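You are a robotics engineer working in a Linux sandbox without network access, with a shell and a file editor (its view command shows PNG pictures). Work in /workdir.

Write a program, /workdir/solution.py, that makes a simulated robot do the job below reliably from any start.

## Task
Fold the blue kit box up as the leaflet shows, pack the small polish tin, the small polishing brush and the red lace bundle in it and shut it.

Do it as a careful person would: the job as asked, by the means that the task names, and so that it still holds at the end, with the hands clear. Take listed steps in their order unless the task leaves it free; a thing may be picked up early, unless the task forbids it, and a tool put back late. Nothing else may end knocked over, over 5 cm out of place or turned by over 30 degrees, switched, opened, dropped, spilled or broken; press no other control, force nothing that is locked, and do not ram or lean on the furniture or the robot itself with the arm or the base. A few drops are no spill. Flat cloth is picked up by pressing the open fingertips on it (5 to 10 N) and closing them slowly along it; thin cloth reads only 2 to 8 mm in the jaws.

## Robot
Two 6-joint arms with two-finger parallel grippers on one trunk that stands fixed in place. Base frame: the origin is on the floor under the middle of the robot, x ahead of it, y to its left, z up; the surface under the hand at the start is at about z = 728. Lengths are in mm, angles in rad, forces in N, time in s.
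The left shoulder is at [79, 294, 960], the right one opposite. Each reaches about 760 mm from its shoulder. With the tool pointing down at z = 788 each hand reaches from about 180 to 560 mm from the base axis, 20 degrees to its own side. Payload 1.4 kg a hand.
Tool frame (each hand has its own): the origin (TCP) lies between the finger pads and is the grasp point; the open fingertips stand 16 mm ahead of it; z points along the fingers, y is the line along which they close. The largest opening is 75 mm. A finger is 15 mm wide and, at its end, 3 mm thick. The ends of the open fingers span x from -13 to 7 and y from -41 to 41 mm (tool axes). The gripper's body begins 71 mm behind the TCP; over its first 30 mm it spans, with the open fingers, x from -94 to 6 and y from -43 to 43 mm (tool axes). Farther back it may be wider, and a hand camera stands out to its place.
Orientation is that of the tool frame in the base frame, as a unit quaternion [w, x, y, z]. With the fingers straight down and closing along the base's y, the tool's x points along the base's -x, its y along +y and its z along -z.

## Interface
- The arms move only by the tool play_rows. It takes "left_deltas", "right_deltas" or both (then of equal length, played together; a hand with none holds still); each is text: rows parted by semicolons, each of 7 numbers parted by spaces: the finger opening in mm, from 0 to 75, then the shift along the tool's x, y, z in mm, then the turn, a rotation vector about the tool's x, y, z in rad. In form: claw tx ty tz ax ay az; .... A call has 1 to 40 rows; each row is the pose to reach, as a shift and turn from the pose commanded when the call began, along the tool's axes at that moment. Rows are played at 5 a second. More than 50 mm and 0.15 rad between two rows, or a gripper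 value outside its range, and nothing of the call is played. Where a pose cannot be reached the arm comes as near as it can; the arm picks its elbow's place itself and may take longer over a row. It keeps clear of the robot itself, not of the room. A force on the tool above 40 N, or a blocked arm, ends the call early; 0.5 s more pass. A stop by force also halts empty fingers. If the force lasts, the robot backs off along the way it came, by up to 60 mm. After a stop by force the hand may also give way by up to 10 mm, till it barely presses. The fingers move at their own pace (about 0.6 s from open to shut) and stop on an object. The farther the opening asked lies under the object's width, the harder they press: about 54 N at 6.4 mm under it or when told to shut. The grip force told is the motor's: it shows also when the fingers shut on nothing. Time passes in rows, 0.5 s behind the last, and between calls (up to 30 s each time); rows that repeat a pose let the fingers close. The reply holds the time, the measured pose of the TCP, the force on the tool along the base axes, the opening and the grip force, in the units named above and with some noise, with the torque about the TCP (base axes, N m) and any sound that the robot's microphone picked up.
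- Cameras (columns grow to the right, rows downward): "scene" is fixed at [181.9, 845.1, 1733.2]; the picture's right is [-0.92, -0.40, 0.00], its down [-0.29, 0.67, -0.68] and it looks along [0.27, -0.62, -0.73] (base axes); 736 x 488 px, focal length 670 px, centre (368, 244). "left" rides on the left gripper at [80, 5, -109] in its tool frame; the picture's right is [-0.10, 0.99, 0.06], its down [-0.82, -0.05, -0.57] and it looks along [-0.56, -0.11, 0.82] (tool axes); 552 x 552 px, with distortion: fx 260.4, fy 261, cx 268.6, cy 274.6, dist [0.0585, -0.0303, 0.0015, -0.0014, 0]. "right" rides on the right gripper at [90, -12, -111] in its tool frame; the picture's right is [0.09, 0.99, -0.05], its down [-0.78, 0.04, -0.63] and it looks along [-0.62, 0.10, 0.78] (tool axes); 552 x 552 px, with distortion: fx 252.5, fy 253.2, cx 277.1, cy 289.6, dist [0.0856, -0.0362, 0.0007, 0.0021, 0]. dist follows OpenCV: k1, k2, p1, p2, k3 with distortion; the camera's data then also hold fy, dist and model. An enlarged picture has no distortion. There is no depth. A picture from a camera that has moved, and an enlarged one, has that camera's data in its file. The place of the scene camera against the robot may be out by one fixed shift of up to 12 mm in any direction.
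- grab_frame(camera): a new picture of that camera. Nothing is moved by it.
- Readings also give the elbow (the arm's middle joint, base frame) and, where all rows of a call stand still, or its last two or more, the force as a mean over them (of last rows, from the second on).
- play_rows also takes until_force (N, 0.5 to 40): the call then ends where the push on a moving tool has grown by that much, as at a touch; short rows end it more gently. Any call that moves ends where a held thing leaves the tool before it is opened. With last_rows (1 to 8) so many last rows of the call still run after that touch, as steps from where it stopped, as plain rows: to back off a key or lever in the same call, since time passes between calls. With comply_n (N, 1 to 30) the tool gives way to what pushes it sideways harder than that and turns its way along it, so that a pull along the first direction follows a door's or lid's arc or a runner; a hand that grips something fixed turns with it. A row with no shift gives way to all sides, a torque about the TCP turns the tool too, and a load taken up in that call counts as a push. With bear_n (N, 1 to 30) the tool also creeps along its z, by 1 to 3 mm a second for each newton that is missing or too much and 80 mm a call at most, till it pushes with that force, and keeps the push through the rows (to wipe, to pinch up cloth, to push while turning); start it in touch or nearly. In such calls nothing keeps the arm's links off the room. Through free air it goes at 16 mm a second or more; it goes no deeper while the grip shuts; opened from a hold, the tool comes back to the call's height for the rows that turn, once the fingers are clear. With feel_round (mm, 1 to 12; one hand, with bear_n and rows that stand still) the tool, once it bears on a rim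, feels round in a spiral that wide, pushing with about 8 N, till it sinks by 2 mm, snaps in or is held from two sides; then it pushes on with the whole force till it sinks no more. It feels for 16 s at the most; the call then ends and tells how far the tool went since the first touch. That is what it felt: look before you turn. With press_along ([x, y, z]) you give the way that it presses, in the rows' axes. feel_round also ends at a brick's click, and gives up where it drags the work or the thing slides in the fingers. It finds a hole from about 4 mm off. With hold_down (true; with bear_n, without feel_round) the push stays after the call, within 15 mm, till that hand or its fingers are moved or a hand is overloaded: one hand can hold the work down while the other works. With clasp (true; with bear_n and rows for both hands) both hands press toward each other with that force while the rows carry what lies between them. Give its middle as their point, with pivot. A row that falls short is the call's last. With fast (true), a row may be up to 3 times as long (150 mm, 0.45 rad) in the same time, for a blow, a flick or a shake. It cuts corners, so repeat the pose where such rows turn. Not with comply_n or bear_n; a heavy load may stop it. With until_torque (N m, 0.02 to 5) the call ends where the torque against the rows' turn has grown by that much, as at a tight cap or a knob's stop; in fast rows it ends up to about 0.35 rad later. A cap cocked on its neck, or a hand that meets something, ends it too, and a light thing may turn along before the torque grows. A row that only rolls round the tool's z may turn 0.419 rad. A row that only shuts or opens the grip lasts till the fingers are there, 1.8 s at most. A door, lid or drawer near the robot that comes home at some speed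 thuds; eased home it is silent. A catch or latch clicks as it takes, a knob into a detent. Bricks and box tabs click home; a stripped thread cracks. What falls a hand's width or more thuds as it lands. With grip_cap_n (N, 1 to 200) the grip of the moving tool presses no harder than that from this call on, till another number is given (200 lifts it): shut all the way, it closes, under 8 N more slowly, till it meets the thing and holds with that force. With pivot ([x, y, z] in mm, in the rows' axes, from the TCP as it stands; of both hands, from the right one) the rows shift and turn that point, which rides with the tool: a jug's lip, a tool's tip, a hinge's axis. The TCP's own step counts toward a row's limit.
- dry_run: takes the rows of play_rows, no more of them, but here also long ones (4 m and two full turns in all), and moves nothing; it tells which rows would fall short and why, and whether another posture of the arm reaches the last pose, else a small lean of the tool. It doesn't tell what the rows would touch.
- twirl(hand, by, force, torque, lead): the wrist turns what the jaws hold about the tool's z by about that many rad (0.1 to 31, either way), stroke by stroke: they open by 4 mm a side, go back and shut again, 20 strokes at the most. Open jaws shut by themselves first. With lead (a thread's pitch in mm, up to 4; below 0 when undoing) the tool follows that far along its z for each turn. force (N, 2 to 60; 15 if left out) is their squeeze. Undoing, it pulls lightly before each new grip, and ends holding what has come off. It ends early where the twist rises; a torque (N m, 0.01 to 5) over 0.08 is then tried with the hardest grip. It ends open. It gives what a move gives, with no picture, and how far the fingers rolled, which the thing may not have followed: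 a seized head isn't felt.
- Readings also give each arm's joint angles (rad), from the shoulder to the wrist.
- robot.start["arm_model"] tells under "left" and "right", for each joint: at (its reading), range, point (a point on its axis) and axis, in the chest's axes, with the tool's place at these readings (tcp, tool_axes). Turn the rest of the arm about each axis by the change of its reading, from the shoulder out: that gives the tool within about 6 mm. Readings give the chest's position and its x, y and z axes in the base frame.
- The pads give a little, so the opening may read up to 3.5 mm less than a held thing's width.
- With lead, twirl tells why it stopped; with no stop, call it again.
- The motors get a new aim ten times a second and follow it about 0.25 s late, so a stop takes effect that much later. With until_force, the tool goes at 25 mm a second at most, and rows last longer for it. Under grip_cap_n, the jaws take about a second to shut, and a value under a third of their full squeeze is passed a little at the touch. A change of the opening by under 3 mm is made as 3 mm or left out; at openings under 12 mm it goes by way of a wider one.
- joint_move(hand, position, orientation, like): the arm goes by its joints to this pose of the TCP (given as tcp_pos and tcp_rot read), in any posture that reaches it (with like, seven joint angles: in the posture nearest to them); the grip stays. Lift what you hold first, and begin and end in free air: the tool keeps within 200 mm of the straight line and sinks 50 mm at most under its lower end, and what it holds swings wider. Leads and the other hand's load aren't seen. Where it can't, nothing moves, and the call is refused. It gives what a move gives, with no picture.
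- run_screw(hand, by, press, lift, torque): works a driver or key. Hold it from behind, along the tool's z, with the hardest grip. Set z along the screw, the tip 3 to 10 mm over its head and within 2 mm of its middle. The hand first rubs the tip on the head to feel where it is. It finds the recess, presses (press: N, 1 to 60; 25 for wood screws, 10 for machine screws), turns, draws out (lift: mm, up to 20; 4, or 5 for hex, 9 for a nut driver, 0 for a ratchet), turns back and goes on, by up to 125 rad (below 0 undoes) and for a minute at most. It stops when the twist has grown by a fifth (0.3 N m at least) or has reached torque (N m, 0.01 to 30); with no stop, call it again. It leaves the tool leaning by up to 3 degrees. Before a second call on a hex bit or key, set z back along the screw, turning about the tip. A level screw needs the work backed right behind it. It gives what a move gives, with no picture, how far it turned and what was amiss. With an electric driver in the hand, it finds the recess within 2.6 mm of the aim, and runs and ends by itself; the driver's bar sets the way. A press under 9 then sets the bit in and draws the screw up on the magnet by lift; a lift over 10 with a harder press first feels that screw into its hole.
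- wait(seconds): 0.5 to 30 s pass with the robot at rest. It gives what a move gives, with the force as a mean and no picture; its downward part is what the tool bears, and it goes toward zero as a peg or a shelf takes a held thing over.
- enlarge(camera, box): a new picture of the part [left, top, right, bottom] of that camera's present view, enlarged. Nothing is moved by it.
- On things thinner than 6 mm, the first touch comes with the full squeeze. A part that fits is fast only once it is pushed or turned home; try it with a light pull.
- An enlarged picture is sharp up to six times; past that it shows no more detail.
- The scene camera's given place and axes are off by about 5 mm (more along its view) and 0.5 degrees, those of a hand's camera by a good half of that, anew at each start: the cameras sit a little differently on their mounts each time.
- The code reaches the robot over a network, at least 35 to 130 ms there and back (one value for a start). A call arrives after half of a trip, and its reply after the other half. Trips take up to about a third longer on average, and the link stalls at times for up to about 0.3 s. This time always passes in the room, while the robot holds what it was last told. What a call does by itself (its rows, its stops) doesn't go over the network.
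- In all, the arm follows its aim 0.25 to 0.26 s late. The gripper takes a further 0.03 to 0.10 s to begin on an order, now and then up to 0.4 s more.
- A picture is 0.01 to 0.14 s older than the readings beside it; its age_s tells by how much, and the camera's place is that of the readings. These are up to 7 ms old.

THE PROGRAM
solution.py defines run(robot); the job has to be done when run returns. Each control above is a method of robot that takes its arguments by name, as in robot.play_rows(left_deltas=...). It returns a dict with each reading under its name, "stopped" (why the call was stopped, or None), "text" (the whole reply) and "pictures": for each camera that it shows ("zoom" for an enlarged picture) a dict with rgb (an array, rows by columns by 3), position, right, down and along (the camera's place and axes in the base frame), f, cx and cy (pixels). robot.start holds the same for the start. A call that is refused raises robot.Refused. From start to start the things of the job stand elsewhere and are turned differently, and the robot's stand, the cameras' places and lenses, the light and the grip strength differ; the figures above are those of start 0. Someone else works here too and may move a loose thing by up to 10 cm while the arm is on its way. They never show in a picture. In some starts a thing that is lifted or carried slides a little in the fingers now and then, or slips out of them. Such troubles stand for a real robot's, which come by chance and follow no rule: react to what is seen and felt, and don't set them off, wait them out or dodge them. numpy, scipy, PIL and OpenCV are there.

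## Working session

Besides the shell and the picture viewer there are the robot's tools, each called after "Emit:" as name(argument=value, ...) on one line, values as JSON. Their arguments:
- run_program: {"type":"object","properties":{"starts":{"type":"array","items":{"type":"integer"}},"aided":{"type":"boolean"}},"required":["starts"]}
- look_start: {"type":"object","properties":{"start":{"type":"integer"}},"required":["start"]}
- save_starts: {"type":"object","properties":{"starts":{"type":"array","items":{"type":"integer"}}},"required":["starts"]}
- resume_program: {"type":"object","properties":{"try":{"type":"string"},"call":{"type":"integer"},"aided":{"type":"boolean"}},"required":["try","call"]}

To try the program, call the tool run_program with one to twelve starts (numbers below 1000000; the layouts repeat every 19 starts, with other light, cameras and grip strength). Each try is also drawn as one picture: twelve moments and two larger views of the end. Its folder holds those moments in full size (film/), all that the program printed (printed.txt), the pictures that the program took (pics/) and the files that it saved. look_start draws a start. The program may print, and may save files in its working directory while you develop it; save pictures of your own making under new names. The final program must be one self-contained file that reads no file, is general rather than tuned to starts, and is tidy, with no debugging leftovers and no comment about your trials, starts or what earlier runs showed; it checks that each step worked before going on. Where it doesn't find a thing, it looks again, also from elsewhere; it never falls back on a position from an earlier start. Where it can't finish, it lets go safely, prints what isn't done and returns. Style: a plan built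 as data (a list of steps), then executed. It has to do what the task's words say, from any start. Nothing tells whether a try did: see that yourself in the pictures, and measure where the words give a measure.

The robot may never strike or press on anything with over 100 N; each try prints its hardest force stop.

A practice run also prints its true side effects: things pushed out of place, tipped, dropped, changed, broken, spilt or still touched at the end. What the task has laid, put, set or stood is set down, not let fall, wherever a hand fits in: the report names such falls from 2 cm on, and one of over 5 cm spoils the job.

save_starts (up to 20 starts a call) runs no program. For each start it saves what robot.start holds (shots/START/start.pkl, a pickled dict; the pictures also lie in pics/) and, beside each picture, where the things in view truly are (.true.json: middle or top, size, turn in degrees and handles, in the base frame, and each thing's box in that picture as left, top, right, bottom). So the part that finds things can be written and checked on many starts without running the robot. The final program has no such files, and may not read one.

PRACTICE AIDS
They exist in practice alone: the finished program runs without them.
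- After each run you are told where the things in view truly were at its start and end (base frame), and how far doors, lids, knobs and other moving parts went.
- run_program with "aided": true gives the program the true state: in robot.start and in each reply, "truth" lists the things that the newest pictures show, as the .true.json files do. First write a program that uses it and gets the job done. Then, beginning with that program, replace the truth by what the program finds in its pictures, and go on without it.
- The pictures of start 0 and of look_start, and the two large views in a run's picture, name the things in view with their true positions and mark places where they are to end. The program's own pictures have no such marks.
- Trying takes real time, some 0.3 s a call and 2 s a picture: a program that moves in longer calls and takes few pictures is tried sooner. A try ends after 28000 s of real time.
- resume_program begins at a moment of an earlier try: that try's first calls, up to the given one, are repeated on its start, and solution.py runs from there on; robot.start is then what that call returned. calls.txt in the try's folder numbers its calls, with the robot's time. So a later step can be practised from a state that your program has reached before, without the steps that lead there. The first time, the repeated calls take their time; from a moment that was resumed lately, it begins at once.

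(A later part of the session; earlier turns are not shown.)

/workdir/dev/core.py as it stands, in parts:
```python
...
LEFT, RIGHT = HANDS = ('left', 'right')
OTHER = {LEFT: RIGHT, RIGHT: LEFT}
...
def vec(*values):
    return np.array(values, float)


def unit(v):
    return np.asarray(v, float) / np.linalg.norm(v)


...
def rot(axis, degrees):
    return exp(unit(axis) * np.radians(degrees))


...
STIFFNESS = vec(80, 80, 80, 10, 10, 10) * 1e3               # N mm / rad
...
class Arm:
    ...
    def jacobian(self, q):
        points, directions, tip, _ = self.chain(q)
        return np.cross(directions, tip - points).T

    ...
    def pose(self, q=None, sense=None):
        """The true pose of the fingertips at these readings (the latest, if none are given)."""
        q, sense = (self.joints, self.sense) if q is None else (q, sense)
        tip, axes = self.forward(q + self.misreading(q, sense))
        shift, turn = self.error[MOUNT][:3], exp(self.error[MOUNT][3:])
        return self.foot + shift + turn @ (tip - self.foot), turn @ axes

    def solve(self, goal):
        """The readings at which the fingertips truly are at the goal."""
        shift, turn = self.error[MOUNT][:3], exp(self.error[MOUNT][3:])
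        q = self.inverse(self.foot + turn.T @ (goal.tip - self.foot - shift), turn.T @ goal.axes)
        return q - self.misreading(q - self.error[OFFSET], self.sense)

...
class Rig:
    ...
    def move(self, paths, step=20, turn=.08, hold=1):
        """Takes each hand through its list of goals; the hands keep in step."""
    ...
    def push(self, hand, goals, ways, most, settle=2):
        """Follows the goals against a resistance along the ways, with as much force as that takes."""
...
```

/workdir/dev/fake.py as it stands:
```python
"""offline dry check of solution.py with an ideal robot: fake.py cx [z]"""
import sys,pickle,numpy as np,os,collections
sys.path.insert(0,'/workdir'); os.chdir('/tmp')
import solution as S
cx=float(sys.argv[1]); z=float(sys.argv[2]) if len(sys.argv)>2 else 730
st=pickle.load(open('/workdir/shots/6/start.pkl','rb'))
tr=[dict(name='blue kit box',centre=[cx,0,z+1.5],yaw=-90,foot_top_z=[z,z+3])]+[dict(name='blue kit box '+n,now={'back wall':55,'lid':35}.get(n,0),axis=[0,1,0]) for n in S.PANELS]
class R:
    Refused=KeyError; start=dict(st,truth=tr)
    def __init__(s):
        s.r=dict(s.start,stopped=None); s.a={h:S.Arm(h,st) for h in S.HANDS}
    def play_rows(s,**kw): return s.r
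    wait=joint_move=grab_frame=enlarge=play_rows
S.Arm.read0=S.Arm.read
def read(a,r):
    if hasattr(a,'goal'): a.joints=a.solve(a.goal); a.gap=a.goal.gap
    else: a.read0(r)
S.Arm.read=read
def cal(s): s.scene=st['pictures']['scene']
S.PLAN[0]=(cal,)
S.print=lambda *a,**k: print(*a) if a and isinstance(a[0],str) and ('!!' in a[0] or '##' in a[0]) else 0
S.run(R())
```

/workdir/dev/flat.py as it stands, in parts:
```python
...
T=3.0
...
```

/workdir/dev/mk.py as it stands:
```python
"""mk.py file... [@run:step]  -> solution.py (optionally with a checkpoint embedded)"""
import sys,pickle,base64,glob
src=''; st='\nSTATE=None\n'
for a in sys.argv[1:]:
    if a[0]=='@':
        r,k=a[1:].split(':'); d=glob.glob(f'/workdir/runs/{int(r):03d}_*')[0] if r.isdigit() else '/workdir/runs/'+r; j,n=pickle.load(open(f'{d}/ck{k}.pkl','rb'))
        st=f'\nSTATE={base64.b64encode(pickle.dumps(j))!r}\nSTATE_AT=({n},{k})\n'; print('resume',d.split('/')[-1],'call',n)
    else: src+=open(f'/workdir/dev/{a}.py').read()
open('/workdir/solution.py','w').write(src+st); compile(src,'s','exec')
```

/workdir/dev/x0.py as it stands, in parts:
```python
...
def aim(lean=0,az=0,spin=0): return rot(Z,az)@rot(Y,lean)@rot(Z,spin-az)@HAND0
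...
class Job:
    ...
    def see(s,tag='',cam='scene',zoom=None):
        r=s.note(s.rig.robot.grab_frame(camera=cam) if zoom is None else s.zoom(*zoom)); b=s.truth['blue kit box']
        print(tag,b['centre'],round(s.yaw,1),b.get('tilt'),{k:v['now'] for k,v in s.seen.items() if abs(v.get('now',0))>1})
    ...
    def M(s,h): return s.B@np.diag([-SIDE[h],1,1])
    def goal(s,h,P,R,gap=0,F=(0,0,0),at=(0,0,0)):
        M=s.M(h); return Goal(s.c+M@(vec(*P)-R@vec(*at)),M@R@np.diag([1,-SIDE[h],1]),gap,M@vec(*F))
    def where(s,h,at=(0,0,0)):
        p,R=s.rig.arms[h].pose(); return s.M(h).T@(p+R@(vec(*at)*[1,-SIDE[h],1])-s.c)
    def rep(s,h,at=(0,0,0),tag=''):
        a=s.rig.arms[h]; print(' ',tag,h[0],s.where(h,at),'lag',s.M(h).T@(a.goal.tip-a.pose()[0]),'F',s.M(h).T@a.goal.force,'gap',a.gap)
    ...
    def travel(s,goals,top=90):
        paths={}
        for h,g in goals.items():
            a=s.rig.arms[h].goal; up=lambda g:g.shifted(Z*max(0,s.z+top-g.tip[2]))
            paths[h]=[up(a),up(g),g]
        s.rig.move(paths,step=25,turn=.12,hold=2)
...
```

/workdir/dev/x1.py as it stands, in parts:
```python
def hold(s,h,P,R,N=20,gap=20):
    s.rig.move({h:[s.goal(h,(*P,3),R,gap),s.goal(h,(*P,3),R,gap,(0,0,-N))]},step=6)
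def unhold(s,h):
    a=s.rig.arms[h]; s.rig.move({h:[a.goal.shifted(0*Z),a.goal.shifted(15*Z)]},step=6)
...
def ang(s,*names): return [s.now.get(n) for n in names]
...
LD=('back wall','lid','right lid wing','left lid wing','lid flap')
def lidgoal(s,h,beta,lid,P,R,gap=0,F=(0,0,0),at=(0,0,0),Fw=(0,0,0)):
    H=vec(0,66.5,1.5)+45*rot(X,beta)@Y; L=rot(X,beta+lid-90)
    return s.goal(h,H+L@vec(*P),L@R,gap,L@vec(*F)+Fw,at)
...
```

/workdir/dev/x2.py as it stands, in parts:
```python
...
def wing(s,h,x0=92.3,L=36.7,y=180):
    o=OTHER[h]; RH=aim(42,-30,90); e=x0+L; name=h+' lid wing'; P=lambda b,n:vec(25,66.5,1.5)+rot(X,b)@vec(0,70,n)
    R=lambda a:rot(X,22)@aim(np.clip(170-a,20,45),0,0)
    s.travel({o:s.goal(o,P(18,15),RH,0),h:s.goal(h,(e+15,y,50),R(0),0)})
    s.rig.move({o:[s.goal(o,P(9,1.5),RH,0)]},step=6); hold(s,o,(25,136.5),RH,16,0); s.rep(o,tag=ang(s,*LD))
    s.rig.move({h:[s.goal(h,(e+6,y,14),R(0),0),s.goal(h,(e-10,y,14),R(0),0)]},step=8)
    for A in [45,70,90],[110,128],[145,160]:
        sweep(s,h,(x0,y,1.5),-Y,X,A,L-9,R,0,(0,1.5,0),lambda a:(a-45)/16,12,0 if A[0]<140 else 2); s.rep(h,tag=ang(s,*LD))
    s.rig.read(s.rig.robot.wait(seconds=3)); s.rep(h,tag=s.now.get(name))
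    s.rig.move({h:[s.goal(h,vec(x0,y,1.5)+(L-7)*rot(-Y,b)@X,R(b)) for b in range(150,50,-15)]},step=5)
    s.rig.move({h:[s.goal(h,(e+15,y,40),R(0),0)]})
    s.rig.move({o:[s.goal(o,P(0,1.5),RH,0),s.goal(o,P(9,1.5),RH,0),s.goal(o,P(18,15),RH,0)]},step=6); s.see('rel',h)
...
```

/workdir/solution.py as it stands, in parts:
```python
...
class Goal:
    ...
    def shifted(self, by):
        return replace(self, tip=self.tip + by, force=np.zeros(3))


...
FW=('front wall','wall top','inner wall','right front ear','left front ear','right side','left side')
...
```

Emit:
resume_program(try="033_start6", call=192, aided=true)

```text
start 6: the program ran to its end; ended at 471 s after 45 calls; force stops 0; side effects: none; picture: runs/040_start6/film.png
truly, at the start (base frame, mm): blue kit box middle [394.0, 36.0, 741.0], turned -90.0 degrees; small polish tin middle [453.0, 265.0, 749.0], turned 18.0 degrees; blue kit box inside top [396.0, 36.0, 742.0], turned -90.0 degrees; small polishing brush middle [353.0, 343.0, 750.0], turned 163.0 degrees; red lace bundle middle [319.0, -270.0, 748.0], turned -14.0 degrees; blue kit box right front ear middle [302.0, -83.0, 741.0], turned to -0.0 degrees (shut 90.0, open 0.0); blue kit box wall top middle [279.0, 37.0, 741.0], turned to -0.0 degrees (shut 90.0, open 0.0); blue kit box inner wall middle [254.0, 37.0, 741.0], turned to 0.0 degrees (shut 90.0, open 0.0); blue kit box front wall middle [305.0, 36.0, 741.0], turned to -0.0 degrees (shut 90.0, open 0.0); blue kit box left front ear middle [303.0, 155.0, 741.0], turned to -0.0 degrees (shut 90.0, open 0.0); blue kit box right side middle [393.0, -83.0, 741.0], turned to 0.0 degrees (shut 90.0, open 0.0); blue kit box left side middle [395.0, 155.0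, 741.0], turned to 0.0 degrees (shut 90.0, open 0.0); blue kit box left back ear middle [484.0, 154.0, 741.0], turned to 0.0 degrees (shut 90.0, open 0.0); blue kit box right back ear middle [482.0, -84.0, 741.0], turned to 0.0 degrees (shut 90.0, open 0.0); blue kit box back wall middle [483.0, 35.0, 741.0], turned to -0.0 degrees (shut 90.0, open 0.0); blue kit box left lid wing middle [571.0, 143.0, 741.0], turned to 0.0 degrees (shut 90.0, open 0.0)
truly, at the end (base frame, mm): blue kit box middle [389.0, 33.0, 741.0], turned -91.0 degrees; small polish tin middle [453.0, 265.0, 749.0], turned 18.0 degrees; blue kit box inside top [391.0, 33.0, 742.0], turned -91.0 degrees; small polishing brush middle [353.0, 343.0, 750.0], turned 163.0 degrees; red lace bundle middle [319.0, -270.0, 748.0], turned -14.0 degrees; blue kit box left lid wing middle [558.0, 130.0, 786.0], turned to 53.7 degrees (shut 90.0, open 0.0); blue kit box lid middle [557.0, 28.0, 773.0], turned to -0.0 degrees (shut 90.0, open 0.0); blue kit box back wall middle [477.0, 30.0, 747.0], turned to 17.4 degrees (shut 90.0, open 0.0); blue kit box right lid wing middle [553.0, -61.0, 789.0], turned to 99.1 degrees (shut 90.0, open 0.0); blue kit box right back ear middle [450.0, -40.0, 763.0], turned to 89.6 degrees (shut 90.0, open 0.0); blue kit box left back ear middle [455.0, 102.0, 763.0], turned to 86.9 degrees (shut 90.0, open 0.0); blue kit box lid flap middle [633.0, 27.0, 796.0], turned to 0.0 degrees (shut 90.0, open 0.0); blue kit box right side middle [386.0, -64.0, 763.0], turned to 89.6 degrees (shut 90.0, open 0.0); blue kit box left side middle [391.0, 129.0, 763.0], turned to 89.2 degrees (shut 90.0, open 0.0); blue kit box inner wall middle [329.0, 34.0, 764.0], turned to 94.7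 degrees (shut 90.0, open 0.0); blue kit box wall top middle [325.0, 34.0, 786.0], turned to 84.4 degrees (shut 90.0, open 0.0)
truly, parts that move: blue kit box right front ear turns from 90 (shut) to 0 (open) degrees: -0 at the start, -0 to -0 on the way, -0 at the end; blue kit box wall top turns from 90 (shut) to 0 (open) degrees: -0 at the start, -0 to 84.4 on the way, 84.4 at the end; blue kit box inner wall turns from 90 (shut) to 0 (open) degrees: 0 at the start, 0 to 94.7 on the way, 94.7 at the end; blue kit box front wall turns from 90 (shut) to 0 (open) degrees: -0 at the start, -0 to 89.4 on the way, 89.4 at the end; blue kit box left front ear turns from 90 (shut) to 0 (open) degrees: -0 at the start, -0 to -0 on the way, -0 at the end; blue kit box right side turns from 90 (shut) to 0 (open) degrees: 0 at the start, 0 to 89.7 on the way, 89.6 at the end; blue kit box left side turns from 90 (shut) to 0 (open) degrees: 0 at the start, 0 to 89.3 on the way, 89.2 at the end; blue kit box left back ear turns from 90 (shut) to 0 (open) degrees: 0 at the start, 0 to 86.9 on the way, 86.9 at the end
## 11 wings
  [18.4, -0.0, 0.0, 0.2, -0.0] r [100.8 172.6  39.4] lag [-0.1  0.1 -4. ] F [0. 0. 0.] gap 50.2
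  [18.1, -1.2, 33.4, 32.4, -0.0] r [101.6 162.3  45.7] lag [7.1 6.7 1.2] F [0. 0. 0.] gap 2.2
   l [100.4 162.   45.7] lag [8.3 7.  1.2] F [0. 0. 0.] gap 2.2
  [18.8, -1.0, 101.3, 34.5, -0.0] r [ 80.4 166.4  56.1] lag [ 6.7  0.1 -1.8] F [0. 0. 0.] gap 2.2
  [19.1, -0.7, 56.9, 101.8, -0.0] r [105.9 166.7  51.2] lag [-2.2  0.8  0.3] F [0. 0. 0.] gap 2.2
 [387.0, 33.0, 741.0] -91.0 0 {'right lid wing': 53.9, 'left lid wing': 53.7, 'left back ear': 86.9, 'right back ear': 89.7, 'back wall': 18.6, 'right side': 89.7, 'left side': 89.3, 'wall top': 84.4, 'inner wall': 94.7}
## 12 wing right
  [17.9, 0.0, 53.9, 53.7, 0.0] l [ 28.3 133.7   3. ] lag [-3.3  2.8  0. ] F [  0.   0. -16.] gap 0.0
  [17.9, 0.0, 84.8, 53.7, 0.0] r [ 96.1 179.2  25.1] lag [-1.2  1.2  3.1] F [-2.7 -0.2  0.2] gap 0.0
  [17.9, 0.0, 126.4, 53.7, 0.0] r [ 80.  179.4  20.9] lag [-2.5  1.   2.5] F [-4.8  0.3 -3.3] gap 0.0
  [17.9, 0.0, 167.5, 53.7, 0.0] r [ 72.3 179.4   7.8] lag [-4.1  0.8  4.1] F [-2.4 -0.8 -4.7] gap 0.0
  167.6 r [ 72.3 179.4   7.8] lag [-4.1  0.8  4.1] F [-2.4 -0.8 -4.7] gap 0.0
rel [389.0, 32.0, 741.0] -91.1 0 {'back wall': 17.6, 'right lid wing': 99.1, 'left back ear': 86.9, 'left lid wing': 53.7, 'right back ear': 89.7, 'left side': 89.2, 'right side': 89.6, 'inner wall': 94.7, 'wall top': 84.4, 'front wall': 89.4}
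## 13 wing left
  [17.5, 0.0, 99.1, 53.7, 0.0] r [ 27.1 134.1   0.9] lag [-2.1  2.4  2.1] F [  0.   0. -16.] gap 0.0
  [17.5, 0.0, 99.1, 85.7, 0.0] l [ 95.7 177.8  23.4] lag [-0.9  2.6  4.8] F [-2.9  0.1  0.8] gap 0.0
  [17.5, 0.0, 99.1, 91.0, 0.0] l [ 92.5 179.5  12.5] lag [-15.    0.9  10.8] F [-5.   0.3 -2.9] gap 0.0
  [17.5, 0.0, 99.1, 88.4, 0.0] l [ 91.3 179.1   4.4] lag [-23.1   1.1   7.5] F [-4.7 -0.  -7.1] gap 0.0
  88.4 l [ 91.6 179.2   4.3] lag [-23.4   1.    7.6] F [-4.7 -0.  -7.1] gap 0.0
rel [389.0, 33.0, 741.0] -91.7 0 {'left lid wing': 53.7, 'back wall': 17.4, 'right lid wing': 99.1, 'right back ear': 89.6, 'left back ear': 86.9, 'right side': 89.6, 'left side': 89.2, 'front wall': 89.4}
```

```bash
cd /workdir/dev; python3 - <<'E'
s=open('x2.py').read()
a=s.index("    for A in [45,70,90],[110"); b=s.index("    s.rig.read(s.rig.robot.wait(seconds=3))")
s=s[:a]+"    fold(s,h,vec(x0,y,1.5),50,156,L-8,R,lambda a:(a-45)/16,name)\n"+s[b:]
s=s[:s.index('PLAN=')]
s+='''
def fold(s,h,o,a,end,r,R,F,name,at=(0,1.5,0)):
    arm=s.rig.arms[h]; extra=np.zeros(2); M=s.M(h)
    for i in range(16):
        b=min(a+20,end); u=rot(-Y,b)@X; n=np.cross(-Y,u); f=F(b)+extra[1]
        g=s.goal(h,o+r*u+(.37*f-1.5)*n,R(b),0,f*n+extra[0]*u,at); s.rig.move({h:[g]},step=6,hold=2)
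        j=arm.jacobian(arm.joints); more=M.T@np.linalg.solve(j/STIFFNESS@j.T,g.tip-arm.pose()[0])
        extra=np.clip(extra+.6*vec(more@u,more@n),(-3,-F(b)),(3,8))
        d=s.where(h,at)-o-(.37*f-1.5)*n; a=np.degrees(np.arctan2(d[2],d[0]))%360; print('   %.0f %.0f r%.1f'%(b,a,np.hypot(d[0],d[2])),extra,s.now.get(name))
        if a>end-3: break
def fg(s,h,b,l,f,gap=0,out=0,x=30):
    R=rot(X,f)@aim(55,0,90); return lidgoal(s,h,b,l,vec(x,0,123)+14*rot(X,f)@Z-out*R[:,2],R,gap)
def back(s,h,top=116):
    o=OTHER[h]; RH=aim(28,-40,70); P=(45,-22); gap=50; at=(0,-25,0); r=186
    R=lambda a:rot(Z,np.interp(a,(20,80),(-25,0)))@aim(55,0,np.interp(a,(20,90),(10,90)))
    arc=lambda a,x,F=0:s.goal(h,vec(x,66.5,1.5)+rot(X,a)@vec(0,r,-1.5),R(a),gap,F*rot(X,a)@Z,at)
    s.travel({o:s.goal(o,(*P,20),RH,0),h:arc(11,140)},100)
    hold(s,o,P,RH,24,0); s.rig.move({h:[arc(11,64)]},step=10); s.rep(h,at,ang(s,*LD))
    for A in (22,35),(50,65),(80,96):
        s.rig.move({h:[arc(a,np.interp(a,(35,80),(60,30)),1.5) for a in A]}); s.rep(h,at,ang(s,*LD))
    s.rig.move({h:[lidgoal(s,h,90,8,(30,-12,137),R(90),26),fg(s,h,90,8,0)]},hold=4); s.rep(h,tag=ang(s,*LD))
    for b,l,f in (75,0,40),(60,0,80),(42,0,top):
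        s.rig.move({h:[fg(s,h,b,l,f)]},hold=2); s.rep(h,tag=ang(s,*LD))
    s.rig.read(s.rig.robot.wait(seconds=2)); s.see('',zoom=((0,80,60),120))
    s.rig.move({h:[fg(s,h,47,0,66)]}); s.rig.move({h:[fg(s,h,47,0,66,16)]},hold=3); s.rig.move({h:[fg(s,h,47,0,66,16,70)]}); unhold(s,o); s.see('',h)
PLAN=PLAN[:11]+[(wings,),(wing,RIGHT),(wing,LEFT),(back,RIGHT)]
'''
open('x2.py','w').write(s)
E
python3 mk.py core flat x0 x1 x2; python3 fake.py 400 | tail -8;  python3 mk.py core flat x0 x1 x2 @40:13
```

```text
  !! arms -2
  !! arms -7
## 10 tip 1 37 46
  !! arms -6
## 11 wings
## 12 wing right
## 13 wing left
## 14 back right
resume 040_start6 call 219
```

```bash
cd /workdir/dev; python3 - <<'E'
s=open('x2.py').read()
s=s[:s.index('PLAN=')]
s+='''
def onlid(s,h,b,l,off=0,F=0,x=60,r=85):
    H=vec(0,66.5,1.5)+45*rot(X,b)@Y; L=rot(X,b+l-90)
    return s.goal(h,H+L@vec(x,3+off,r),aim(np.interp(l,(30,70),(55,35)),np.interp(b,(50,90),(-20,-5)),80),0,-F*L@Y)
def lower(s,h):
    o=OTHER[h]; R=aim(55,0,90); P=vec(78,-63.2,33)
    s.travel({o:s.goal(o,P-45*R[:,2],R,28),h:onlid(s,h,47,0,22,x=130)},100)
    s.rig.move({o:[s.goal(o,P,R,28)]},step=10); s.rig.move({o:[s.goal(o,P,R,6,(0,0,-6))]},hold=4); s.rep(o,tag=ang(s,*FW))
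    s.rig.move({h:[onlid(s,h,47,0,22)]},step=10)
    for A in [(60,0,10,1),(75,0,4,2)],[(90,0,0,2.5),(90,15,0,3)],[(90,30,0,3.5)],[(90,42,0,3.5)],[(90,54,0,3.5)],[(90,64,0,3.5)]:
        s.rig.move({h:[onlid(s,h,*a) for a in A]},step=10,hold=2); s.rep(h,tag=ang(s,*LD))
    s.rig.move({o:[s.goal(o,P,R,28)]},hold=3); s.rig.move({o:[s.goal(o,P-50*R[:,2],R,28)]}); s.see('',o)
def tuck(s,h):
    o=OTHER[h]; gap=7; at=(0,3.5,0); g=lambda lean,F=0,up=(0,0,0):s.goal(o,vec(45,-63,47.5)+up,aim(lean,-90,90),gap,(0,0,-F),at)
    s.rig.move({o:[s.goal(o,(110,-105,75),aim(40,-50,90),gap),g(45,0,(0,-30,20)),g(45,0,(0,0,4))]},hold=2); s.rig.move({o:[g(45),g(45,12)]}); s.rep(o,at,tag=ang(s,*LD))
    for lean in 35,27,20: s.rig.move({o:[g(lean,12)]},hold=2); s.rep(o,at,tag=ang(s,*LD))
    for l in 68,72,76,79: s.rig.move({h:[onlid(s,h,90,l,0,5)]},hold=2); s.rep(h,tag=ang(s,*LD))
    s.see('',o)
    s.rig.move({o:[g(25,0,(0,0,2)),g(30,0,(0,-25,12))]},step=6); s.rep(h,tag=ang(s,*LD))
    for l,F in (84,6),(90,8),(90,15),(90,22): s.rig.move({h:[onlid(s,h,90,l,0,F)]},hold=2); s.rep(h,tag=ang(s,*LD))
    s.rig.read(s.rig.robot.wait(seconds=5)); unhold(s,h); s.rig.move({h:[s.rig.arms[h].goal.shifted(60*Z)]})
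    for i in range(3): s.rig.read(s.rig.robot.wait(seconds=5)); print(ang(s,*LD))
    s.see('',o)
PLAN=PLAN[:11]+[(wings,),(wing,RIGHT),(wing,LEFT),(back,RIGHT),(lower,RIGHT),(tuck,RIGHT)]
'''
open('x2.py','w').write(s)
E
python3 mk.py core flat x0 x1 x2; python3 fake.py 400 | tail -8;  python3 mk.py core flat x0 x1 x2 @40:13;  python3 -c "
import sys; sys.path.insert(0,'..')
from solution import *
print(aim(0,0,90))"
```

```text
  !! left body 112 table 12 
## 16 tuck right
  !! arms -11
  !! arms -13
  !! arms -11
  !! arms -8
  !! arms -5
  !! arms -16
resume 040_start6 call 219
[[ 1. -0.  0.]
 [-0. -1.  0.]
 [ 0.  0. -1.]]
```

```bash
cd /workdir/dev; sed -i 's/vec(45,-63,47.5)+up,aim(lean,-90,90)/vec(50,-63,48.5)+up,rot(X,lean)@aim(18,0,90)/; s/R=aim(55,0,90); P=vec(78/R=aim(50,0,90); P=vec(78/; s/(30,70),(55,35)/(30,70),(55,40)/' x2.py; python3 mk.py core flat x0 x1 x2; python3 fake.py 400 | tail -4;  python3 mk.py core flat x0 x1 x2 @40:13
```

```text
## 13 wing left
## 14 back right
## 15 lower right
## 16 tuck right
resume 040_start6 call 219
```

Emit:
resume_program(try="040_start6", call=219, aided=true)

```text
start 6: the program ran to its end; ended at 590 s after 67 calls; force stops 0; side effects: none; picture: runs/041_start6/film.png
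truly, at the start (base frame, mm): blue kit box middle [394.0, 36.0, 741.0], turned -90.0 degrees; small polish tin middle [453.0, 265.0, 749.0], turned 18.0 degrees; blue kit box inside top [396.0, 36.0, 742.0], turned -90.0 degrees; small polishing brush middle [353.0, 343.0, 750.0], turned 163.0 degrees; red lace bundle middle [319.0, -270.0, 748.0], turned -14.0 degrees; blue kit box right front ear middle [302.0, -83.0, 741.0], turned to -0.0 degrees (shut 90.0, open 0.0); blue kit box wall top middle [279.0, 37.0, 741.0], turned to -0.0 degrees (shut 90.0, open 0.0); blue kit box inner wall middle [254.0, 37.0, 741.0], turned to 0.0 degrees (shut 90.0, open 0.0); blue kit box front wall middle [305.0, 36.0, 741.0], turned to -0.0 degrees (shut 90.0, open 0.0); blue kit box left front ear middle [303.0, 155.0, 741.0], turned to -0.0 degrees (shut 90.0, open 0.0); blue kit box right side middle [393.0, -83.0, 741.0], turned to 0.0 degrees (shut 90.0, open 0.0); blue kit box left side middle [395.0, 155.0, 741.0], turned to 0.0 degrees (shut 90.0, open 0.0); blue kit box left back ear middle [484.0, 154.0, 741.0], turned to 0.0 degrees (shut 90.0, open 0.0); blue kit box right back ear middle [482.0, -84.0, 741.0], turned to 0.0 degrees (shut 90.0, open 0.0); blue kit box back wall middle [483.0, 35.0, 741.0], turned to -0.0 degrees (shut 90.0, open 0.0); blue kit box left lid wing middle [571.0, 143.0, 741.0], turned to 0.0 degrees (shut 90.0, open 0.0)
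truly, at the end (base frame, mm): blue kit box middle [398.0, 9.0, 741.0], turned -78.0 degrees; small polish tin middle [453.0, 265.0, 749.0], turned 18.0 degrees; blue kit box inside top [399.0, 9.0, 742.0], turned -78.0 degrees; small polishing brush middle [353.0, 343.0, 750.0], turned 163.0 degrees; red lace bundle middle [319.0, -270.0, 748.0], turned -14.0 degrees; blue kit box wall top middle [336.0, -5.0, 786.0], turned to 84.4 degrees (shut 90.0, open 0.0); blue kit box front wall middle [332.0, -5.0, 763.0], turned to 89.4 degrees (shut 90.0, open 0.0); blue kit box inner wall middle [339.0, -4.0, 764.0], turned to 94.7 degrees (shut 90.0, open 0.0); blue kit box left side middle [377.0, 103.0, 763.0], turned to 90.7 degrees (shut 90.0, open 0.0); blue kit box right front ear middle [350.0, -72.0, 764.0], turned to 89.9 degrees (shut 90.0, open 0.0); blue kit box right side middle [418.0, -86.0, 763.0], turned to 88.7 degrees (shut 90.0, open 0.0); blue kit box right back ear middle [475.0, -48.0, 764.0], turned to 90.0 degrees (shut 90.0, open 0.0); blue kit box left back ear middle [446.0, 91.0, 763.0], turned to 87.3 degrees (shut 90.0, open 0.0); blue kit box back wall middle [481.0, 27.0, 754.0], turned to 36.5 degrees (shut 90.0, open 0.0); blue kit box right lid wing middle [553.0, -49.0, 823.0], turned to 99.0 degrees (shut 90.0, open 0.0); blue kit box lid middle [543.0, 40.0, 809.0], turned to 5.2 degrees (shut 90.0, open 0.0)
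truly, parts that move: blue kit box right front ear turns from 90 (shut) to 0 (open) degrees: -0 at the start, -0 to 89.9 on the way, 89.9 at the end; blue kit box wall top turns from 90 (shut) to 0 (open) degrees: -0 at the start, -0 to 84.4 on the way, 84.4 at the end; blue kit box inner wall turns from 90 (shut) to 0 (open) degrees: 0 at the start, 0 to 94.7 on the way, 94.7 at the end; blue kit box front wall turns from 90 (shut) to 0 (open) degrees: -0 at the start, -0 to 89.8 on the way, 89.4 at the end; blue kit box left front ear turns from 90 (shut) to 0 (open) degrees: -0 at the start, -0 to 89.6 on the way, 89.6 at the end; blue kit box right side turns from 90 (shut) to 0 (open) degrees: 0 at the start, 0 to 89.7 on the way, 88.7 at the end; blue kit box left side turns from 90 (shut) to 0 (open) degrees: 0 at the start, 0 to 90.7 on the way, 90.7 at the end; blue kit box left back ear turns from 90 (shut) to 0 (open) degrees: 0 at the start, 0 to 90.1 on the way, 87.3 at the end
6 -2.3] gap 0.0
  [40.4, None, 99.0, 61.0, None] r [ 70.  -23.8  82.9] lag [-10.   23.3  16. ] F [ 0.  -2.1 -2.8] gap 0.0
  [40.4, None, 99.0, 61.0, None] r [ 72.4 -31.4  69.2] lag [-12.4  22.9  17.3] F [-0.  -1.5 -3.1] gap 0.0
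 [384.0, 27.0, 741.0] -76.1 0 {'right front ear': 89.6, 'left side': 90.7, 'right side': 89.6, 'wall top': 84.3, 'inner wall': 94.7, 'front wall': 89.4, 'right back ear': 90.1, 'left back ear': 87.4, 'back wall': 40.0, 'left lid wing': 61.0, 'right lid wing': 99.0}
## 16 tuck right
  !! left body -10 table 67 
  [39.7, 5.7, 99.0, None, None] l [ 51.6 -67.4  41. ] lag [-1.5  4.3  7.5] F [  0.   0. -12.] gap 8.2
  [39.7, 5.7, 99.0, None, None] l [ 51.7 -68.   43.3] lag [-1.6  5.   5.3] F [  0.   0. -12.] gap 7.9
  [39.6, 5.7, 99.0, None, None] l [ 52.3 -67.6  44.1] lag [-2.3  4.6  4.5] F [  0.   0. -12.] gap 7.9
  [39.6, 5.7, 99.0, None, None] l [ 52.1 -67.2  45.1] lag [-2.1  4.2  3.4] F [  0.   0. -12.] gap 7.7
  [39.6, 5.7, 99.0, None, None] r [ 69.7 -36.6  61.4] lag [-9.7 25.5 19.7] F [ 0.  -1.9 -4.6] gap 0.0
  [39.6, 5.7, 99.0, None, None] r [ 70.1 -37.6  54.2] lag [-10.1  24.2  21.4] F [-0.  -1.5 -4.8] gap 0.0
  [39.6, 5.7, 99.0, None, None] r [ 70.3 -37.1  50.3] lag [-10.3  21.8  19.7] F [-0.  -1.2 -4.9] gap 0.0
  [39.6, 5.7, 99.0, None, None] r [ 69.7 -36.9  47.1] lag [-9.7 20.6 18.5] F [ 0.  -1.  -4.9] gap 0.0
 [391.0, 26.0, 741.0] -76.7 0 {'left front ear': 89.6, 'right front ear': 89.6, 'right side': 89.6, 'wall top': 84.3, 'front wall': 89.4, 'inner wall': 94.7, 'left side': 90.7, 'right back ear': 90.0, 'left back ear': 87.4, 'back wall': 39.6, 'right lid wing': 99.0}
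  [39.4, None, 99.0, None, None] r [ 67.5 -42.8  47.1] lag [-9.9 20.5 18.5] F [ 0.  -1.  -4.9] gap 0.0
  [39.4, None, 99.0, None, None] r [ 71.8 -36.7  38.3] lag [-11.8  19.   20.1] F [ 0.  -0.6 -6. ] gap 0.0
  [39.0, None, 99.0, None, None] r [ 73.  -35.6  27.7] lag [-13.   17.1  21.8] F [ 0. -0. -8.] gap 0.0
  [38.7, None, 99.0, None, None] r [ 82.9 -42.1  11.3] lag [-22.9  23.6  38.2] F [  0.  -0. -15.] gap 0.0
  [38.7, None, 99.0, None, None] r [ 84.2 -43.7   9.6] lag [-24.2  25.2  39.9] F [ -0.  -0. -22.] gap 0.0
[36.5, None, 99.0, None, None]
[36.5, None, 99.0, None, None]
[36.5, None, 99.0, None, None]
 [398.0, 9.0, 741.0] -77.9 0 {'wall top': 84.4, 'front wall': 89.4, 'inner wall': 94.7, 'left side': 90.7, 'right front ear': 89.9, 'right side': 88.7, 'right back ear': 90.0, 'left back ear': 87.3, 'back wall': 36.5, 'right lid wing': 99.0, 'lid': 5.2}
```

```bash
cd /workdir; head -42 runs/041_start6/printed.txt | cut -c1-170
```

```text
## 13 wing left
  [17.5, 0.0, 99.1, 53.7, 0.0] r [ 27.3 134.1   1. ] lag [-2.3  2.4  2. ] F [  0.   0. -16.] gap 0.0
   70 62 r21.9 [1. 0.] 63.8
   82 75 r22.1 [1.8 0. ] 76.3
   95 90 r22.9 [2.3 0.2] 90.6
   110 109 r25.2 [2.7 0.1] 114.3
   129 134 r29.5 [ 2.7 -0.6] 144.4
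   154 173 r54.8 [ 0.4 -3.9] 79.5
  79.5 l [ 39.  164.3   7.2] lag [28.5 15.9  5.5] F [-5.1  0.  -4.4] gap 0.0
rel [389.0, 33.0, 741.0] -91.1 0 {'back wall': 17.4, 'left lid wing': 60.8, 'right lid wing': 99.1, 'right back ear': 89.6, 'left back ear': 86.9, 'right side': 89.6, 'le
## 14 back right
  [17.8, -0.0, 99.1, 60.8, 0.0] r [ 65.8 252.9  39.7] lag [-1.8 -3.3 -4.2] F [0. 0. 0.] gap 50.4
  [36.1, 5.8, 99.1, 60.8, 0.0] r [ 58.7 218.8 103.7] lag [1.2 0.7 3.1] F [ 0.  -0.9  1.2] gap 50.4
  [60.9, 10.4, 99.1, 60.9, 0.7] r [ 41.  143.2 165. ] lag [-0.8  3.   4. ] F [-0.  -1.4  0.6] gap 50.4
  [90.5, 11.1, 99.0, 61.0, 0.9] r [ 32.   41.9 182.3] lag [-2.   6.7  3.7] F [ 0.  -1.5 -0.2] gap 50.4
  [87.1, 10.3, 99.0, 61.0, 2.0] r [ 32.2  50.5 186. ] lag [-2.2 -3.1 -3.8] F [0. 0. 0.] gap 1.9
  [66.7, 11.0, 99.0, 61.0, 37.3] r [ 32.8 103.7 178.1] lag [-2.8  0.4 -1.6] F [0. 0. 0.] gap 2.2
  [53.4, 7.7, 99.0, 61.0, 78.8] r [ 33.3 140.3 156.1] lag [-3.3 -0.5 -0.1] F [0. 0. 0.] gap 2.2
  [28.4, 18.3, 99.0, 61.0, 109.3] r [ 33.5 175.9 116.9] lag [-3.5  2.4  2.3] F [0. 0. 0.] gap 1.9
 [390.0, 33.0, 741.0] -91.1 0 {'lid flap': 109.3, 'left side': 89.2, 'inner wall': 94.7, 'front wall': 89.4, 'right lid wing': 99.0, 'wall top': 84.4, 'lid': 18.5, 'left 
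 [390.0, 33.0, 741.0] -91.1 0 {'left side': 89.2, 'inner wall': 94.7, 'wall top': 84.4, 'front wall': 89.4, 'left back ear': 87.6, 'right lid wing': 99.0, 'lid flap': 61.
## 15 lower right
  [89.4, 84.3, 94.7, None, None, 89.6, 90.7] l [ 92.  -72.8  13.1] lag [-14.    9.6  19.9] F [ 0.  0. -6.] gap 5.8
  [40.4, 5.7, 99.0, None, 61.4] r [ 58.   95.9 120.4] lag [ 2.  11.   4.8] F [-0.  -1.9  0.5] gap 0.0
  [40.4, 5.7, 99.0, None, None] r [ 61.   23.6 119. ] lag [-1.  23.8 10.4] F [-0.  -2.9 -0.8] gap 0.0
  [40.4, 5.7, 99.0, None, None] r [ 62.5  -0.4 107.2] lag [-2.5 27.  14.4] F [-0.  -3.  -1.7] gap 0.0
  [40.4, None, 99.0, 61.0, None] r [ 67.6 -16.5  94.3] lag [-7.6 28.3 17.4] F [-0.  -2.6 -2.3] gap 0.0
  [40.4, None, 99.0, 61.0, None] r [ 70.  -23.8  82.9] lag [-10.   23.3  16. ] F [ 0.  -2.1 -2.8] gap 0.0
  [40.4, None, 99.0, 61.0, None] r [ 72.4 -31.4  69.2] lag [-12.4  22.9  17.3] F [-0.  -1.5 -3.1] gap 0.0
 [384.0, 27.0, 741.0] -76.1 0 {'right front ear': 89.6, 'left side': 90.7, 'right side': 89.6, 'wall top': 84.3, 'inner wall': 94.7, 'front wall': 89.4, 'right back ear':
## 16 tuck right
  !! left body -10 table 67 
  [39.7, 5.7, 99.0, None, None] l [ 51.6 -67.4  41. ] lag [-1.5  4.3  7.5] F [  0.   0. -12.] gap 8.2
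  [39.7, 5.7, 99.0, None, None] l [ 51.7 -68.   43.3] lag [-1.6  5.   5.3] F [  0.   0. -12.] gap 7.9
  [39.6, 5.7, 99.0, None, None] l [ 52.3 -67.6  44.1] lag [-2.3  4.6  4.5] F [  0.   0. -12.] gap 7.9
  [39.6, 5.7, 99.0, None, None] l [ 52.1 -67.2  45.1] lag [-2.1  4.2  3.4] F [  0.   0. -12.] gap 7.7
  [39.6, 5.7, 99.0, None, None] r [ 69.7 -36.6  61.4] lag [-9.7 25.5 19.7] F [ 0.  -1.9 -4.6] gap 0.0
  [39.6, 5.7, 99.0, None, None] r [ 70.1 -37.6  54.2] lag [-10.1  24.2  21.4] F [-0.  -1.5 -4.8] gap 0.0
  [39.6, 5.7, 99.0, None, None] r [ 70.3 -37.1  50.3] lag [-10.3  21.8  19.7] F [-0.  -1.2 -4.9] gap 0.0
  [39.6, 5.7, 99.0, None, None] r [ 69.7 -36.9  47.1] lag [-9.7 20.6 18.5] F [ 0.  -1.  -4.9] gap 0.0
 [391.0, 26.0, 741.0] -76.7 0 {'left front ear': 89.6, 'right front ear': 89.6, 'right side': 89.6, 'wall top': 84.3, 'front wall': 89.4, 'inner wall': 94.7, 'left side':
  [39.4, None, 99.0, None, None] r [ 67.5 -42.8  47.1] lag [-9.9 20.5 18.5] F [ 0.  -1.  -4.9] gap 0.0
```

View /workdir/runs/041_start6/film.png

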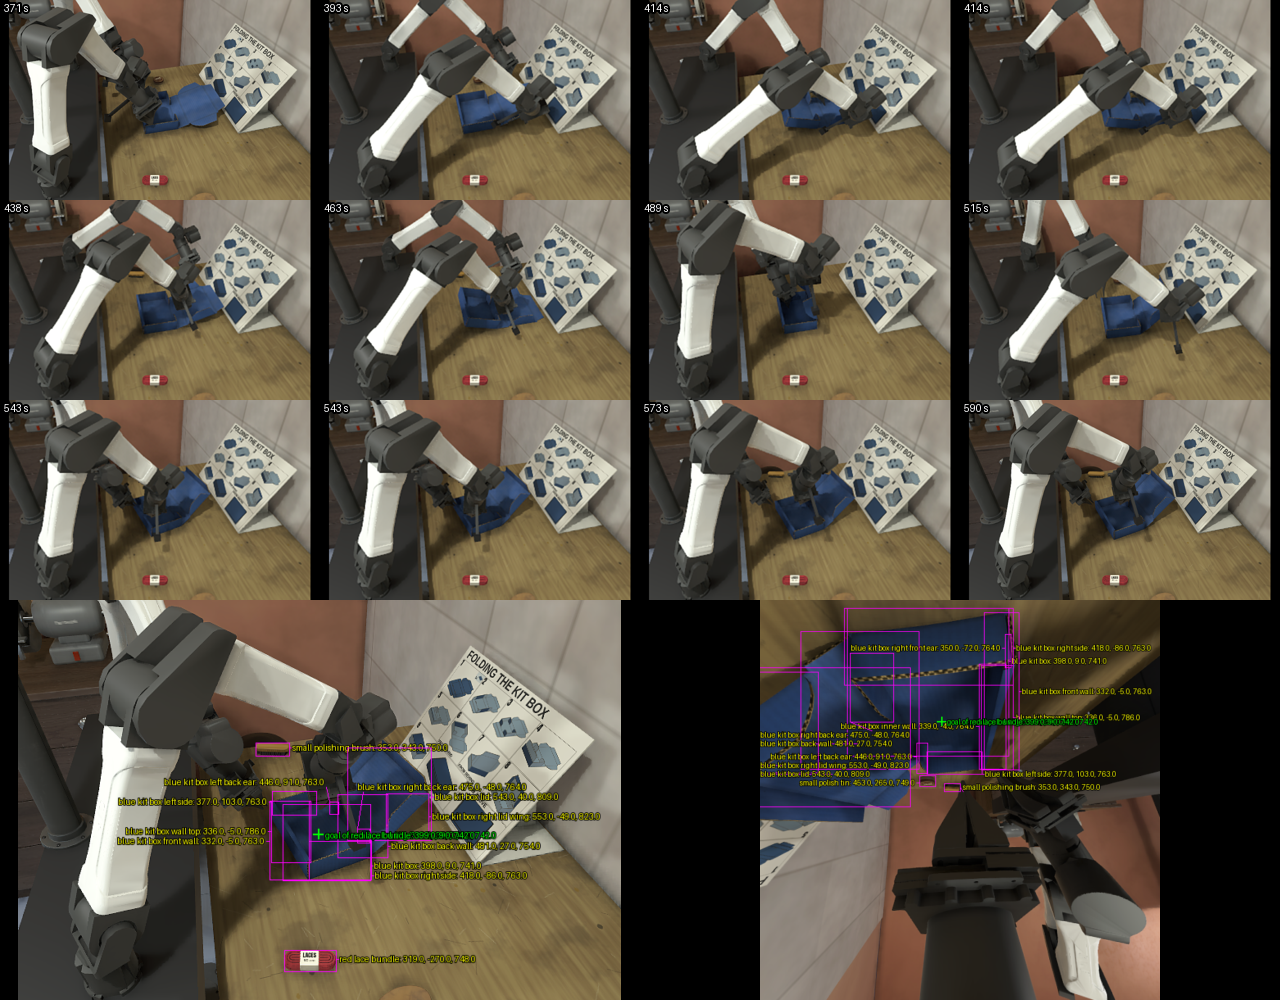

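```bash
cd /workdir/dev
python3 - <<'E'
s=open('x2.py').read()
s=s.replace("s.rig.move({h:[s.goal(h,(e+6,y,14),R(0),0),s.goal(h,(e-10,y,14),R(0),0)]},step=8)","s.rig.move({h:[s.goal(h,(e+6,y,15),R(0),0),s.goal(h,(e-11,y,15),R(0),0)]},step=8,hold=2)")
s=s.replace("np.clip(170-a,20,45)","np.clip(170-a,20,52)").replace("50,156,L-8","50,156,L-10")
s=s.replace("extra+.6*vec(more@u,more@n),(-3,-F(b)),(3,8)","extra+vec(.3*more@u,.6*more@n),(-1,-F(b)),(1,8)")
s=s[:s.index('def lower')]
s+='''
def wall(s,o,lean,gap,P,F=(0,0,0)): return s.goal(o,(50,*P),rot(X,lean)@aim(18,0,90),gap,F,(4,-gap/2,0))
def pushlid(s,h,A,most=8,settle=1):
    G=[onlid(s,h,*a) for a in A]; s.rig.push(h,G,[unit(g.force) for g in G],most,settle); s.rep(h,tag=ang(s,*LD))
def lower(s,h):
    o=OTHER[h]
    s.travel({o:wall(s,o,35,5,(-62,56)),h:onlid(s,h,40,6,22,x=130)},100)
    s.rig.move({o:[wall(s,o,35,5,(-62,48)),wall(s,o,35,5,(-62,48),(0,0,-12)),wall(s,o,35,5,(-62,48),(0,4,-22))]},hold=2); s.rep(o,(4,-2.5,0),tag=ang(s,*FW))
    s.rig.move({h:[onlid(s,h,40,6,22)]},step=10)
    for A in [(55,8,10,1),(70,10,4,1.5)],[(88,12,0,2.5)]:
        s.rig.move({h:[onlid(s,h,*a) for a in A]},step=10,hold=2); s.rep(h,tag=ang(s,*LD))
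    for l in 25,36,47,58: pushlid(s,h,[(90,l,0,3.5)])
    s.rep(o,(4,-2.5,0)); s.see('',o)
def tuck(s,h):
    o=OTHER[h]
    s.rig.move({o:[wall(s,o,35,5,(-62,49)),wall(s,o,35,17,(-60,60)),wall(s,o,35,17,(-55.5,51))]},hold=2); s.rig.move({o:[wall(s,o,35,17,(-55,43),(0,0,-3))]},hold=2); s.rep(o,(4,-8.5,0),tag=ang(s,*LD))
    for lean,P in (28,(-54,39)),(21,(-53.5,35)): s.rig.move({o:[wall(s,o,lean,17,P,(0,0,-3))]},hold=2); s.rep(o,(4,-8.5,0),tag=ang(s,*LD))
    for l in 64,70,75,79: pushlid(s,h,[(90,l,0,5)],12)
    s.see('',o)
    s.rig.move({o:[wall(s,o,25,17,(-59,50)),wall(s,o,30,17,(-85,62))]},step=6); s.rep(h,tag=ang(s,*LD))
    for l,F in (84,6),(90,8),(90,15),(90,20): s.rig.move({h:[onlid(s,h,90,l,0,F)]},hold=2); s.rep(h,tag=ang(s,*LD))
    s.rig.read(s.rig.robot.wait(seconds=5)); unhold(s,h); s.rig.move({h:[s.rig.arms[h].goal.shifted(60*Z)]})
    for i in range(3): s.rig.read(s.rig.robot.wait(seconds=5)); print(ang(s,*LD))
    s.see('',o)
PLAN=PLAN[:11]+[(wings,),(wing,RIGHT),(wing,LEFT),(back,RIGHT),(lower,RIGHT),(tuck,RIGHT)]
'''
open('x2.py','w').write(s)
E
python3 mk.py core flat x0 x1 x2; python3 fake.py 390 | tail -8;  python3 mk.py core flat x0 x1 x2 @40:13
```

```text
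## 11 wings
  !! left body 1 table 40 
  !! right body 1 table 40 
## 12 wing right
## 13 wing left
## 14 back right
## 15 lower right
## 16 tuck right
resume 040_start6 call 219
```

Emit:
resume_program(try="040_start6", call=219, aided=true)

```text
start 6: the program ran to its end; ended at 595 s after 72 calls; force stops 0; side effects: kit box flap is still touched; picture: runs/042_start6/film.png
truly, at the start (base frame, mm): blue kit box middle [394.0, 36.0, 741.0], turned -90.0 degrees; small polish tin middle [453.0, 265.0, 749.0], turned 18.0 degrees; blue kit box inside top [396.0, 36.0, 742.0], turned -90.0 degrees; small polishing brush middle [353.0, 343.0, 750.0], turned 163.0 degrees; red lace bundle middle [319.0, -270.0, 748.0], turned -14.0 degrees; blue kit box right front ear middle [302.0, -83.0, 741.0], turned to -0.0 degrees (shut 90.0, open 0.0); blue kit box wall top middle [279.0, 37.0, 741.0], turned to -0.0 degrees (shut 90.0, open 0.0); blue kit box inner wall middle [254.0, 37.0, 741.0], turned to 0.0 degrees (shut 90.0, open 0.0); blue kit box front wall middle [305.0, 36.0, 741.0], turned to -0.0 degrees (shut 90.0, open 0.0); blue kit box left front ear middle [303.0, 155.0, 741.0], turned to -0.0 degrees (shut 90.0, open 0.0); blue kit box right side middle [393.0, -83.0, 741.0], turned to 0.0 degrees (shut 90.0, open 0.0); blue kit box left side middle [395.0, 155.0, 741.0], turned to 0.0 degrees (shut 90.0, open 0.0); blue kit box left back ear middle [484.0, 154.0, 741.0], turned to 0.0 degrees (shut 90.0, open 0.0); blue kit box right back ear middle [482.0, -84.0, 741.0], turned to 0.0 degrees (shut 90.0, open 0.0); blue kit box back wall middle [483.0, 35.0, 741.0], turned to -0.0 degrees (shut 90.0, open 0.0); blue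 kit box left lid wing middle [571.0, 143.0, 741.0], turned to 0.0 degrees (shut 90.0, open 0.0)
truly, at the end (base frame, mm): blue kit box middle [397.0, 6.0, 741.0], turned -125.0 degrees; small polish tin middle [453.0, 265.0, 749.0], turned 18.0 degrees; small polishing brush middle [353.0, 343.0, 750.0], turned 163.0 degrees; red lace bundle middle [319.0, -270.0, 748.0], turned -14.0 degrees; blue kit box lid flap middle [339.0, 48.0, 802.0], turned to 0.7 degrees (shut 90.0, open 0.0); blue kit box left front ear middle [385.0, 99.0, 764.0], turned to 89.6 degrees (shut 90.0, open 0.0); blue kit box wall top middle [345.0, 43.0, 786.0], turned to 84.6 degrees (shut 90.0, open 0.0); blue kit box front wall middle [343.0, 45.0, 763.0], turned to 89.4 degrees (shut 90.0, open 0.0); blue kit box inner wall middle [348.0, 41.0, 764.0], turned to 94.5 degrees (shut 90.0, open 0.0); blue kit box lid middle [404.0, 2.0, 793.0], turned to 86.7 degrees (shut 90.0, open 0.0); blue kit box right lid wing middle [348.0, -68.0, 777.0], turned to 98.9 degrees (shut 90.0, open 0.0); blue kit box left lid wing middle [451.0, 77.0, 777.0], turned to 100.5 degrees (shut 90.0, open 0.0); blue kit box left side middle [453.0, 85.0, 763.0], turned to 89.2 degrees (shut 90.0, open 0.0); blue kit box right side middle [341.0, -72.0, 763.0], turned to 89.6 degrees (shut 90.0, open 0.0); blue kit box right front ear middle [306.0, -12.0, 763.0], turned to 89.6 degrees (shut 90.0, open 0.0); blue kit box right back ear middle [408.0, -88.0, 763.0], turned to 89.3 degrees (shut 90.0, open 0.0)
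truly, parts that move: blue kit box right front ear turns from 90 (shut) to 0 (open) degrees: -0 at the start, -0 to 90.1 on the way, 89.6 at the end; blue kit box wall top turns from 90 (shut) to 0 (open) degrees: -0 at the start, -0 to 84.6 on the way, 84.6 at the end; blue kit box inner wall turns from 90 (shut) to 0 (open) degrees: 0 at the start, 0 to 94.7 on the way, 94.5 at the end; blue kit box front wall turns from 90 (shut) to 0 (open) degrees: -0 at the start, -0 to 90.6 on the way, 89.4 at the end; blue kit box left front ear turns from 90 (shut) to 0 (open) degrees: -0 at the start, -0 to 89.6 on the way, 89.6 at the end; blue kit box right side turns from 90 (shut) to 0 (open) degrees: 0 at the start, 0 to 89.6 on the way, 89.6 at the end; blue kit box left side turns from 90 (shut) to 0 (open) degrees: 0 at the start, 0 to 89.2 on the way, 89.2 at the end; blue kit box left back ear turns from 90 (shut) to 0 (open) degrees: 0 at the start, 0 to 90 on the way, 88.7 at the end
 F [-0.2 -2.5 -0.6] gap 0.0
  [None, 58.0, 99.0, 100.6, 61.0] r [ 62.3   4.9 110. ] lag [-2.3 14.   7.1] F [ 0.5 -1.8 -1. ] gap 0.0
  [None, 61.8, 99.0, 100.6, 60.7] r [ 60.2  -2.1 103.9] lag [-0.2  8.5  2.7] F [ 0.2 -1.6 -2.6] gap 0.0
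  [None, 70.9, 99.0, 100.6, 48.9] r [58.6 -0.5 98.2] lag [ 1.4 -3.5 -4.1] F [-0.2 -1.9 -3.7] gap 0.0
   l [ 58.2 -60.8  42.3] lag [-8.2 -1.2  5.9] F [  0.   4. -22.] gap 6.7
 [406.0, 43.0, 741.0] -82.0 0 {'left front ear': 89.6, 'wall top': 84.5, 'right lid wing': 99.0, 'front wall': 89.3, 'lid flap': 48.9, 'inner wall': 94.6, 'left lid wing': 100.6, 'right side': 89.6, 'right front ear': 89.6, 'left side': 89.2, 'lid': 70.9}
## 16 tuck right
  [90.5, 71.6, 98.9, None, 53.7] l [ 61.3 -64.8  28.7] lag [-11.6  10.1  14.1] F [ 0.  0. -3.] gap 17.0
  [90.5, 71.6, 98.9, None, 53.9] l [ 57.7 -62.1  29.5] lag [-7.7  8.2  9.3] F [ 0.  0. -3.] gap 17.0
  [90.5, 71.7, 98.9, None, 56.9] l [ 59.  -63.2  24.1] lag [-9.   9.8 10.7] F [ 0.  0. -3.] gap 17.0
  [88.5, 75.6, 98.9, None, 56.9] r [ 66.3 -28.6  72.4] lag [-6.3 20.  14. ] F [ 0.6 -0.8 -1.7] gap 0.0
  [90.5, 81.2, 98.9, None, 56.9] r [ 66.5 -35.2  62.9] lag [-6.5 22.9 15.5] F [ 0.4 -0.5 -2.3] gap 0.0
  [90.5, 84.2, 98.9, None, 42.9] r [ 65.8 -34.1  59.1] lag [-5.8 19.2 12.3] F [ 0.1 -0.3 -3.1] gap 0.0
  [90.6, 85.7, 98.9, None, 31.1] r [ 65.9 -34.1  57. ] lag [-5.9 17.7  8.6] F [-0.3  0.1 -4.1] gap 0.0
 [409.0, 11.0, 741.0] -119.4 0 {'right lid wing': 98.9, 'lid flap': 31.1, 'front wall': 89.4, 'wall top': 84.5, 'lid': 85.7, 'right side': 89.6, 'inner wall': 94.6, 'right front ear': 89.6, 'right back ear': 90.1, 'back wall': 90.6, 'left lid wing': 100.5}
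  [89.9, 85.2, 98.9, 100.5, 39.8] r [40.4 -0.9 58.2] lag [-9.2  6.1  7.4] F [-0.3 -0.1 -4.1] gap 0.0
  [90.6, 84.6, 98.9, 100.5, 40.8] r [ 60.5 -17.9  58.2] lag [-0.5  0.1  0.2] F [-0.  -0.6 -6. ] gap 0.0
  [89.4, 88.7, 98.9, 100.5, 8.1] r [ 61.2 -16.7  52.9] lag [-1.2 -1.8 -3.4] F [ 0. -0. -8.] gap 0.0
  [89.4, 88.8, 98.9, 100.5, 5.5] r [ 64.5 -17.3  48.7] lag [-4.5 -1.2  0.8] F [ -0.  -0. -15.] gap 0.0
  [89.4, 89.0, 98.9, 100.5, 1.3] r [ 68.1 -18.5  44.9] lag [-8.1 -0.   4.6] F [  0.  -0. -20.] gap 0.0
[None, 86.7, 98.9, 100.5, 0.7]
[None, 86.7, 98.9, 100.5, 0.7]
[None, 86.7, 98.9, 100.5, 0.7]
 [397.0, 6.0, 741.0] -125.3 0 {'left front ear': 89.6, 'wall top': 84.6, 'front wall': 89.4, 'inner wall': 94.5, 'lid': 86.7, 'right lid wing': 98.9, 'left lid wing': 100.5, 'left side': 89.2, 'right side': 89.6, 'right front ear': 89.6}
```

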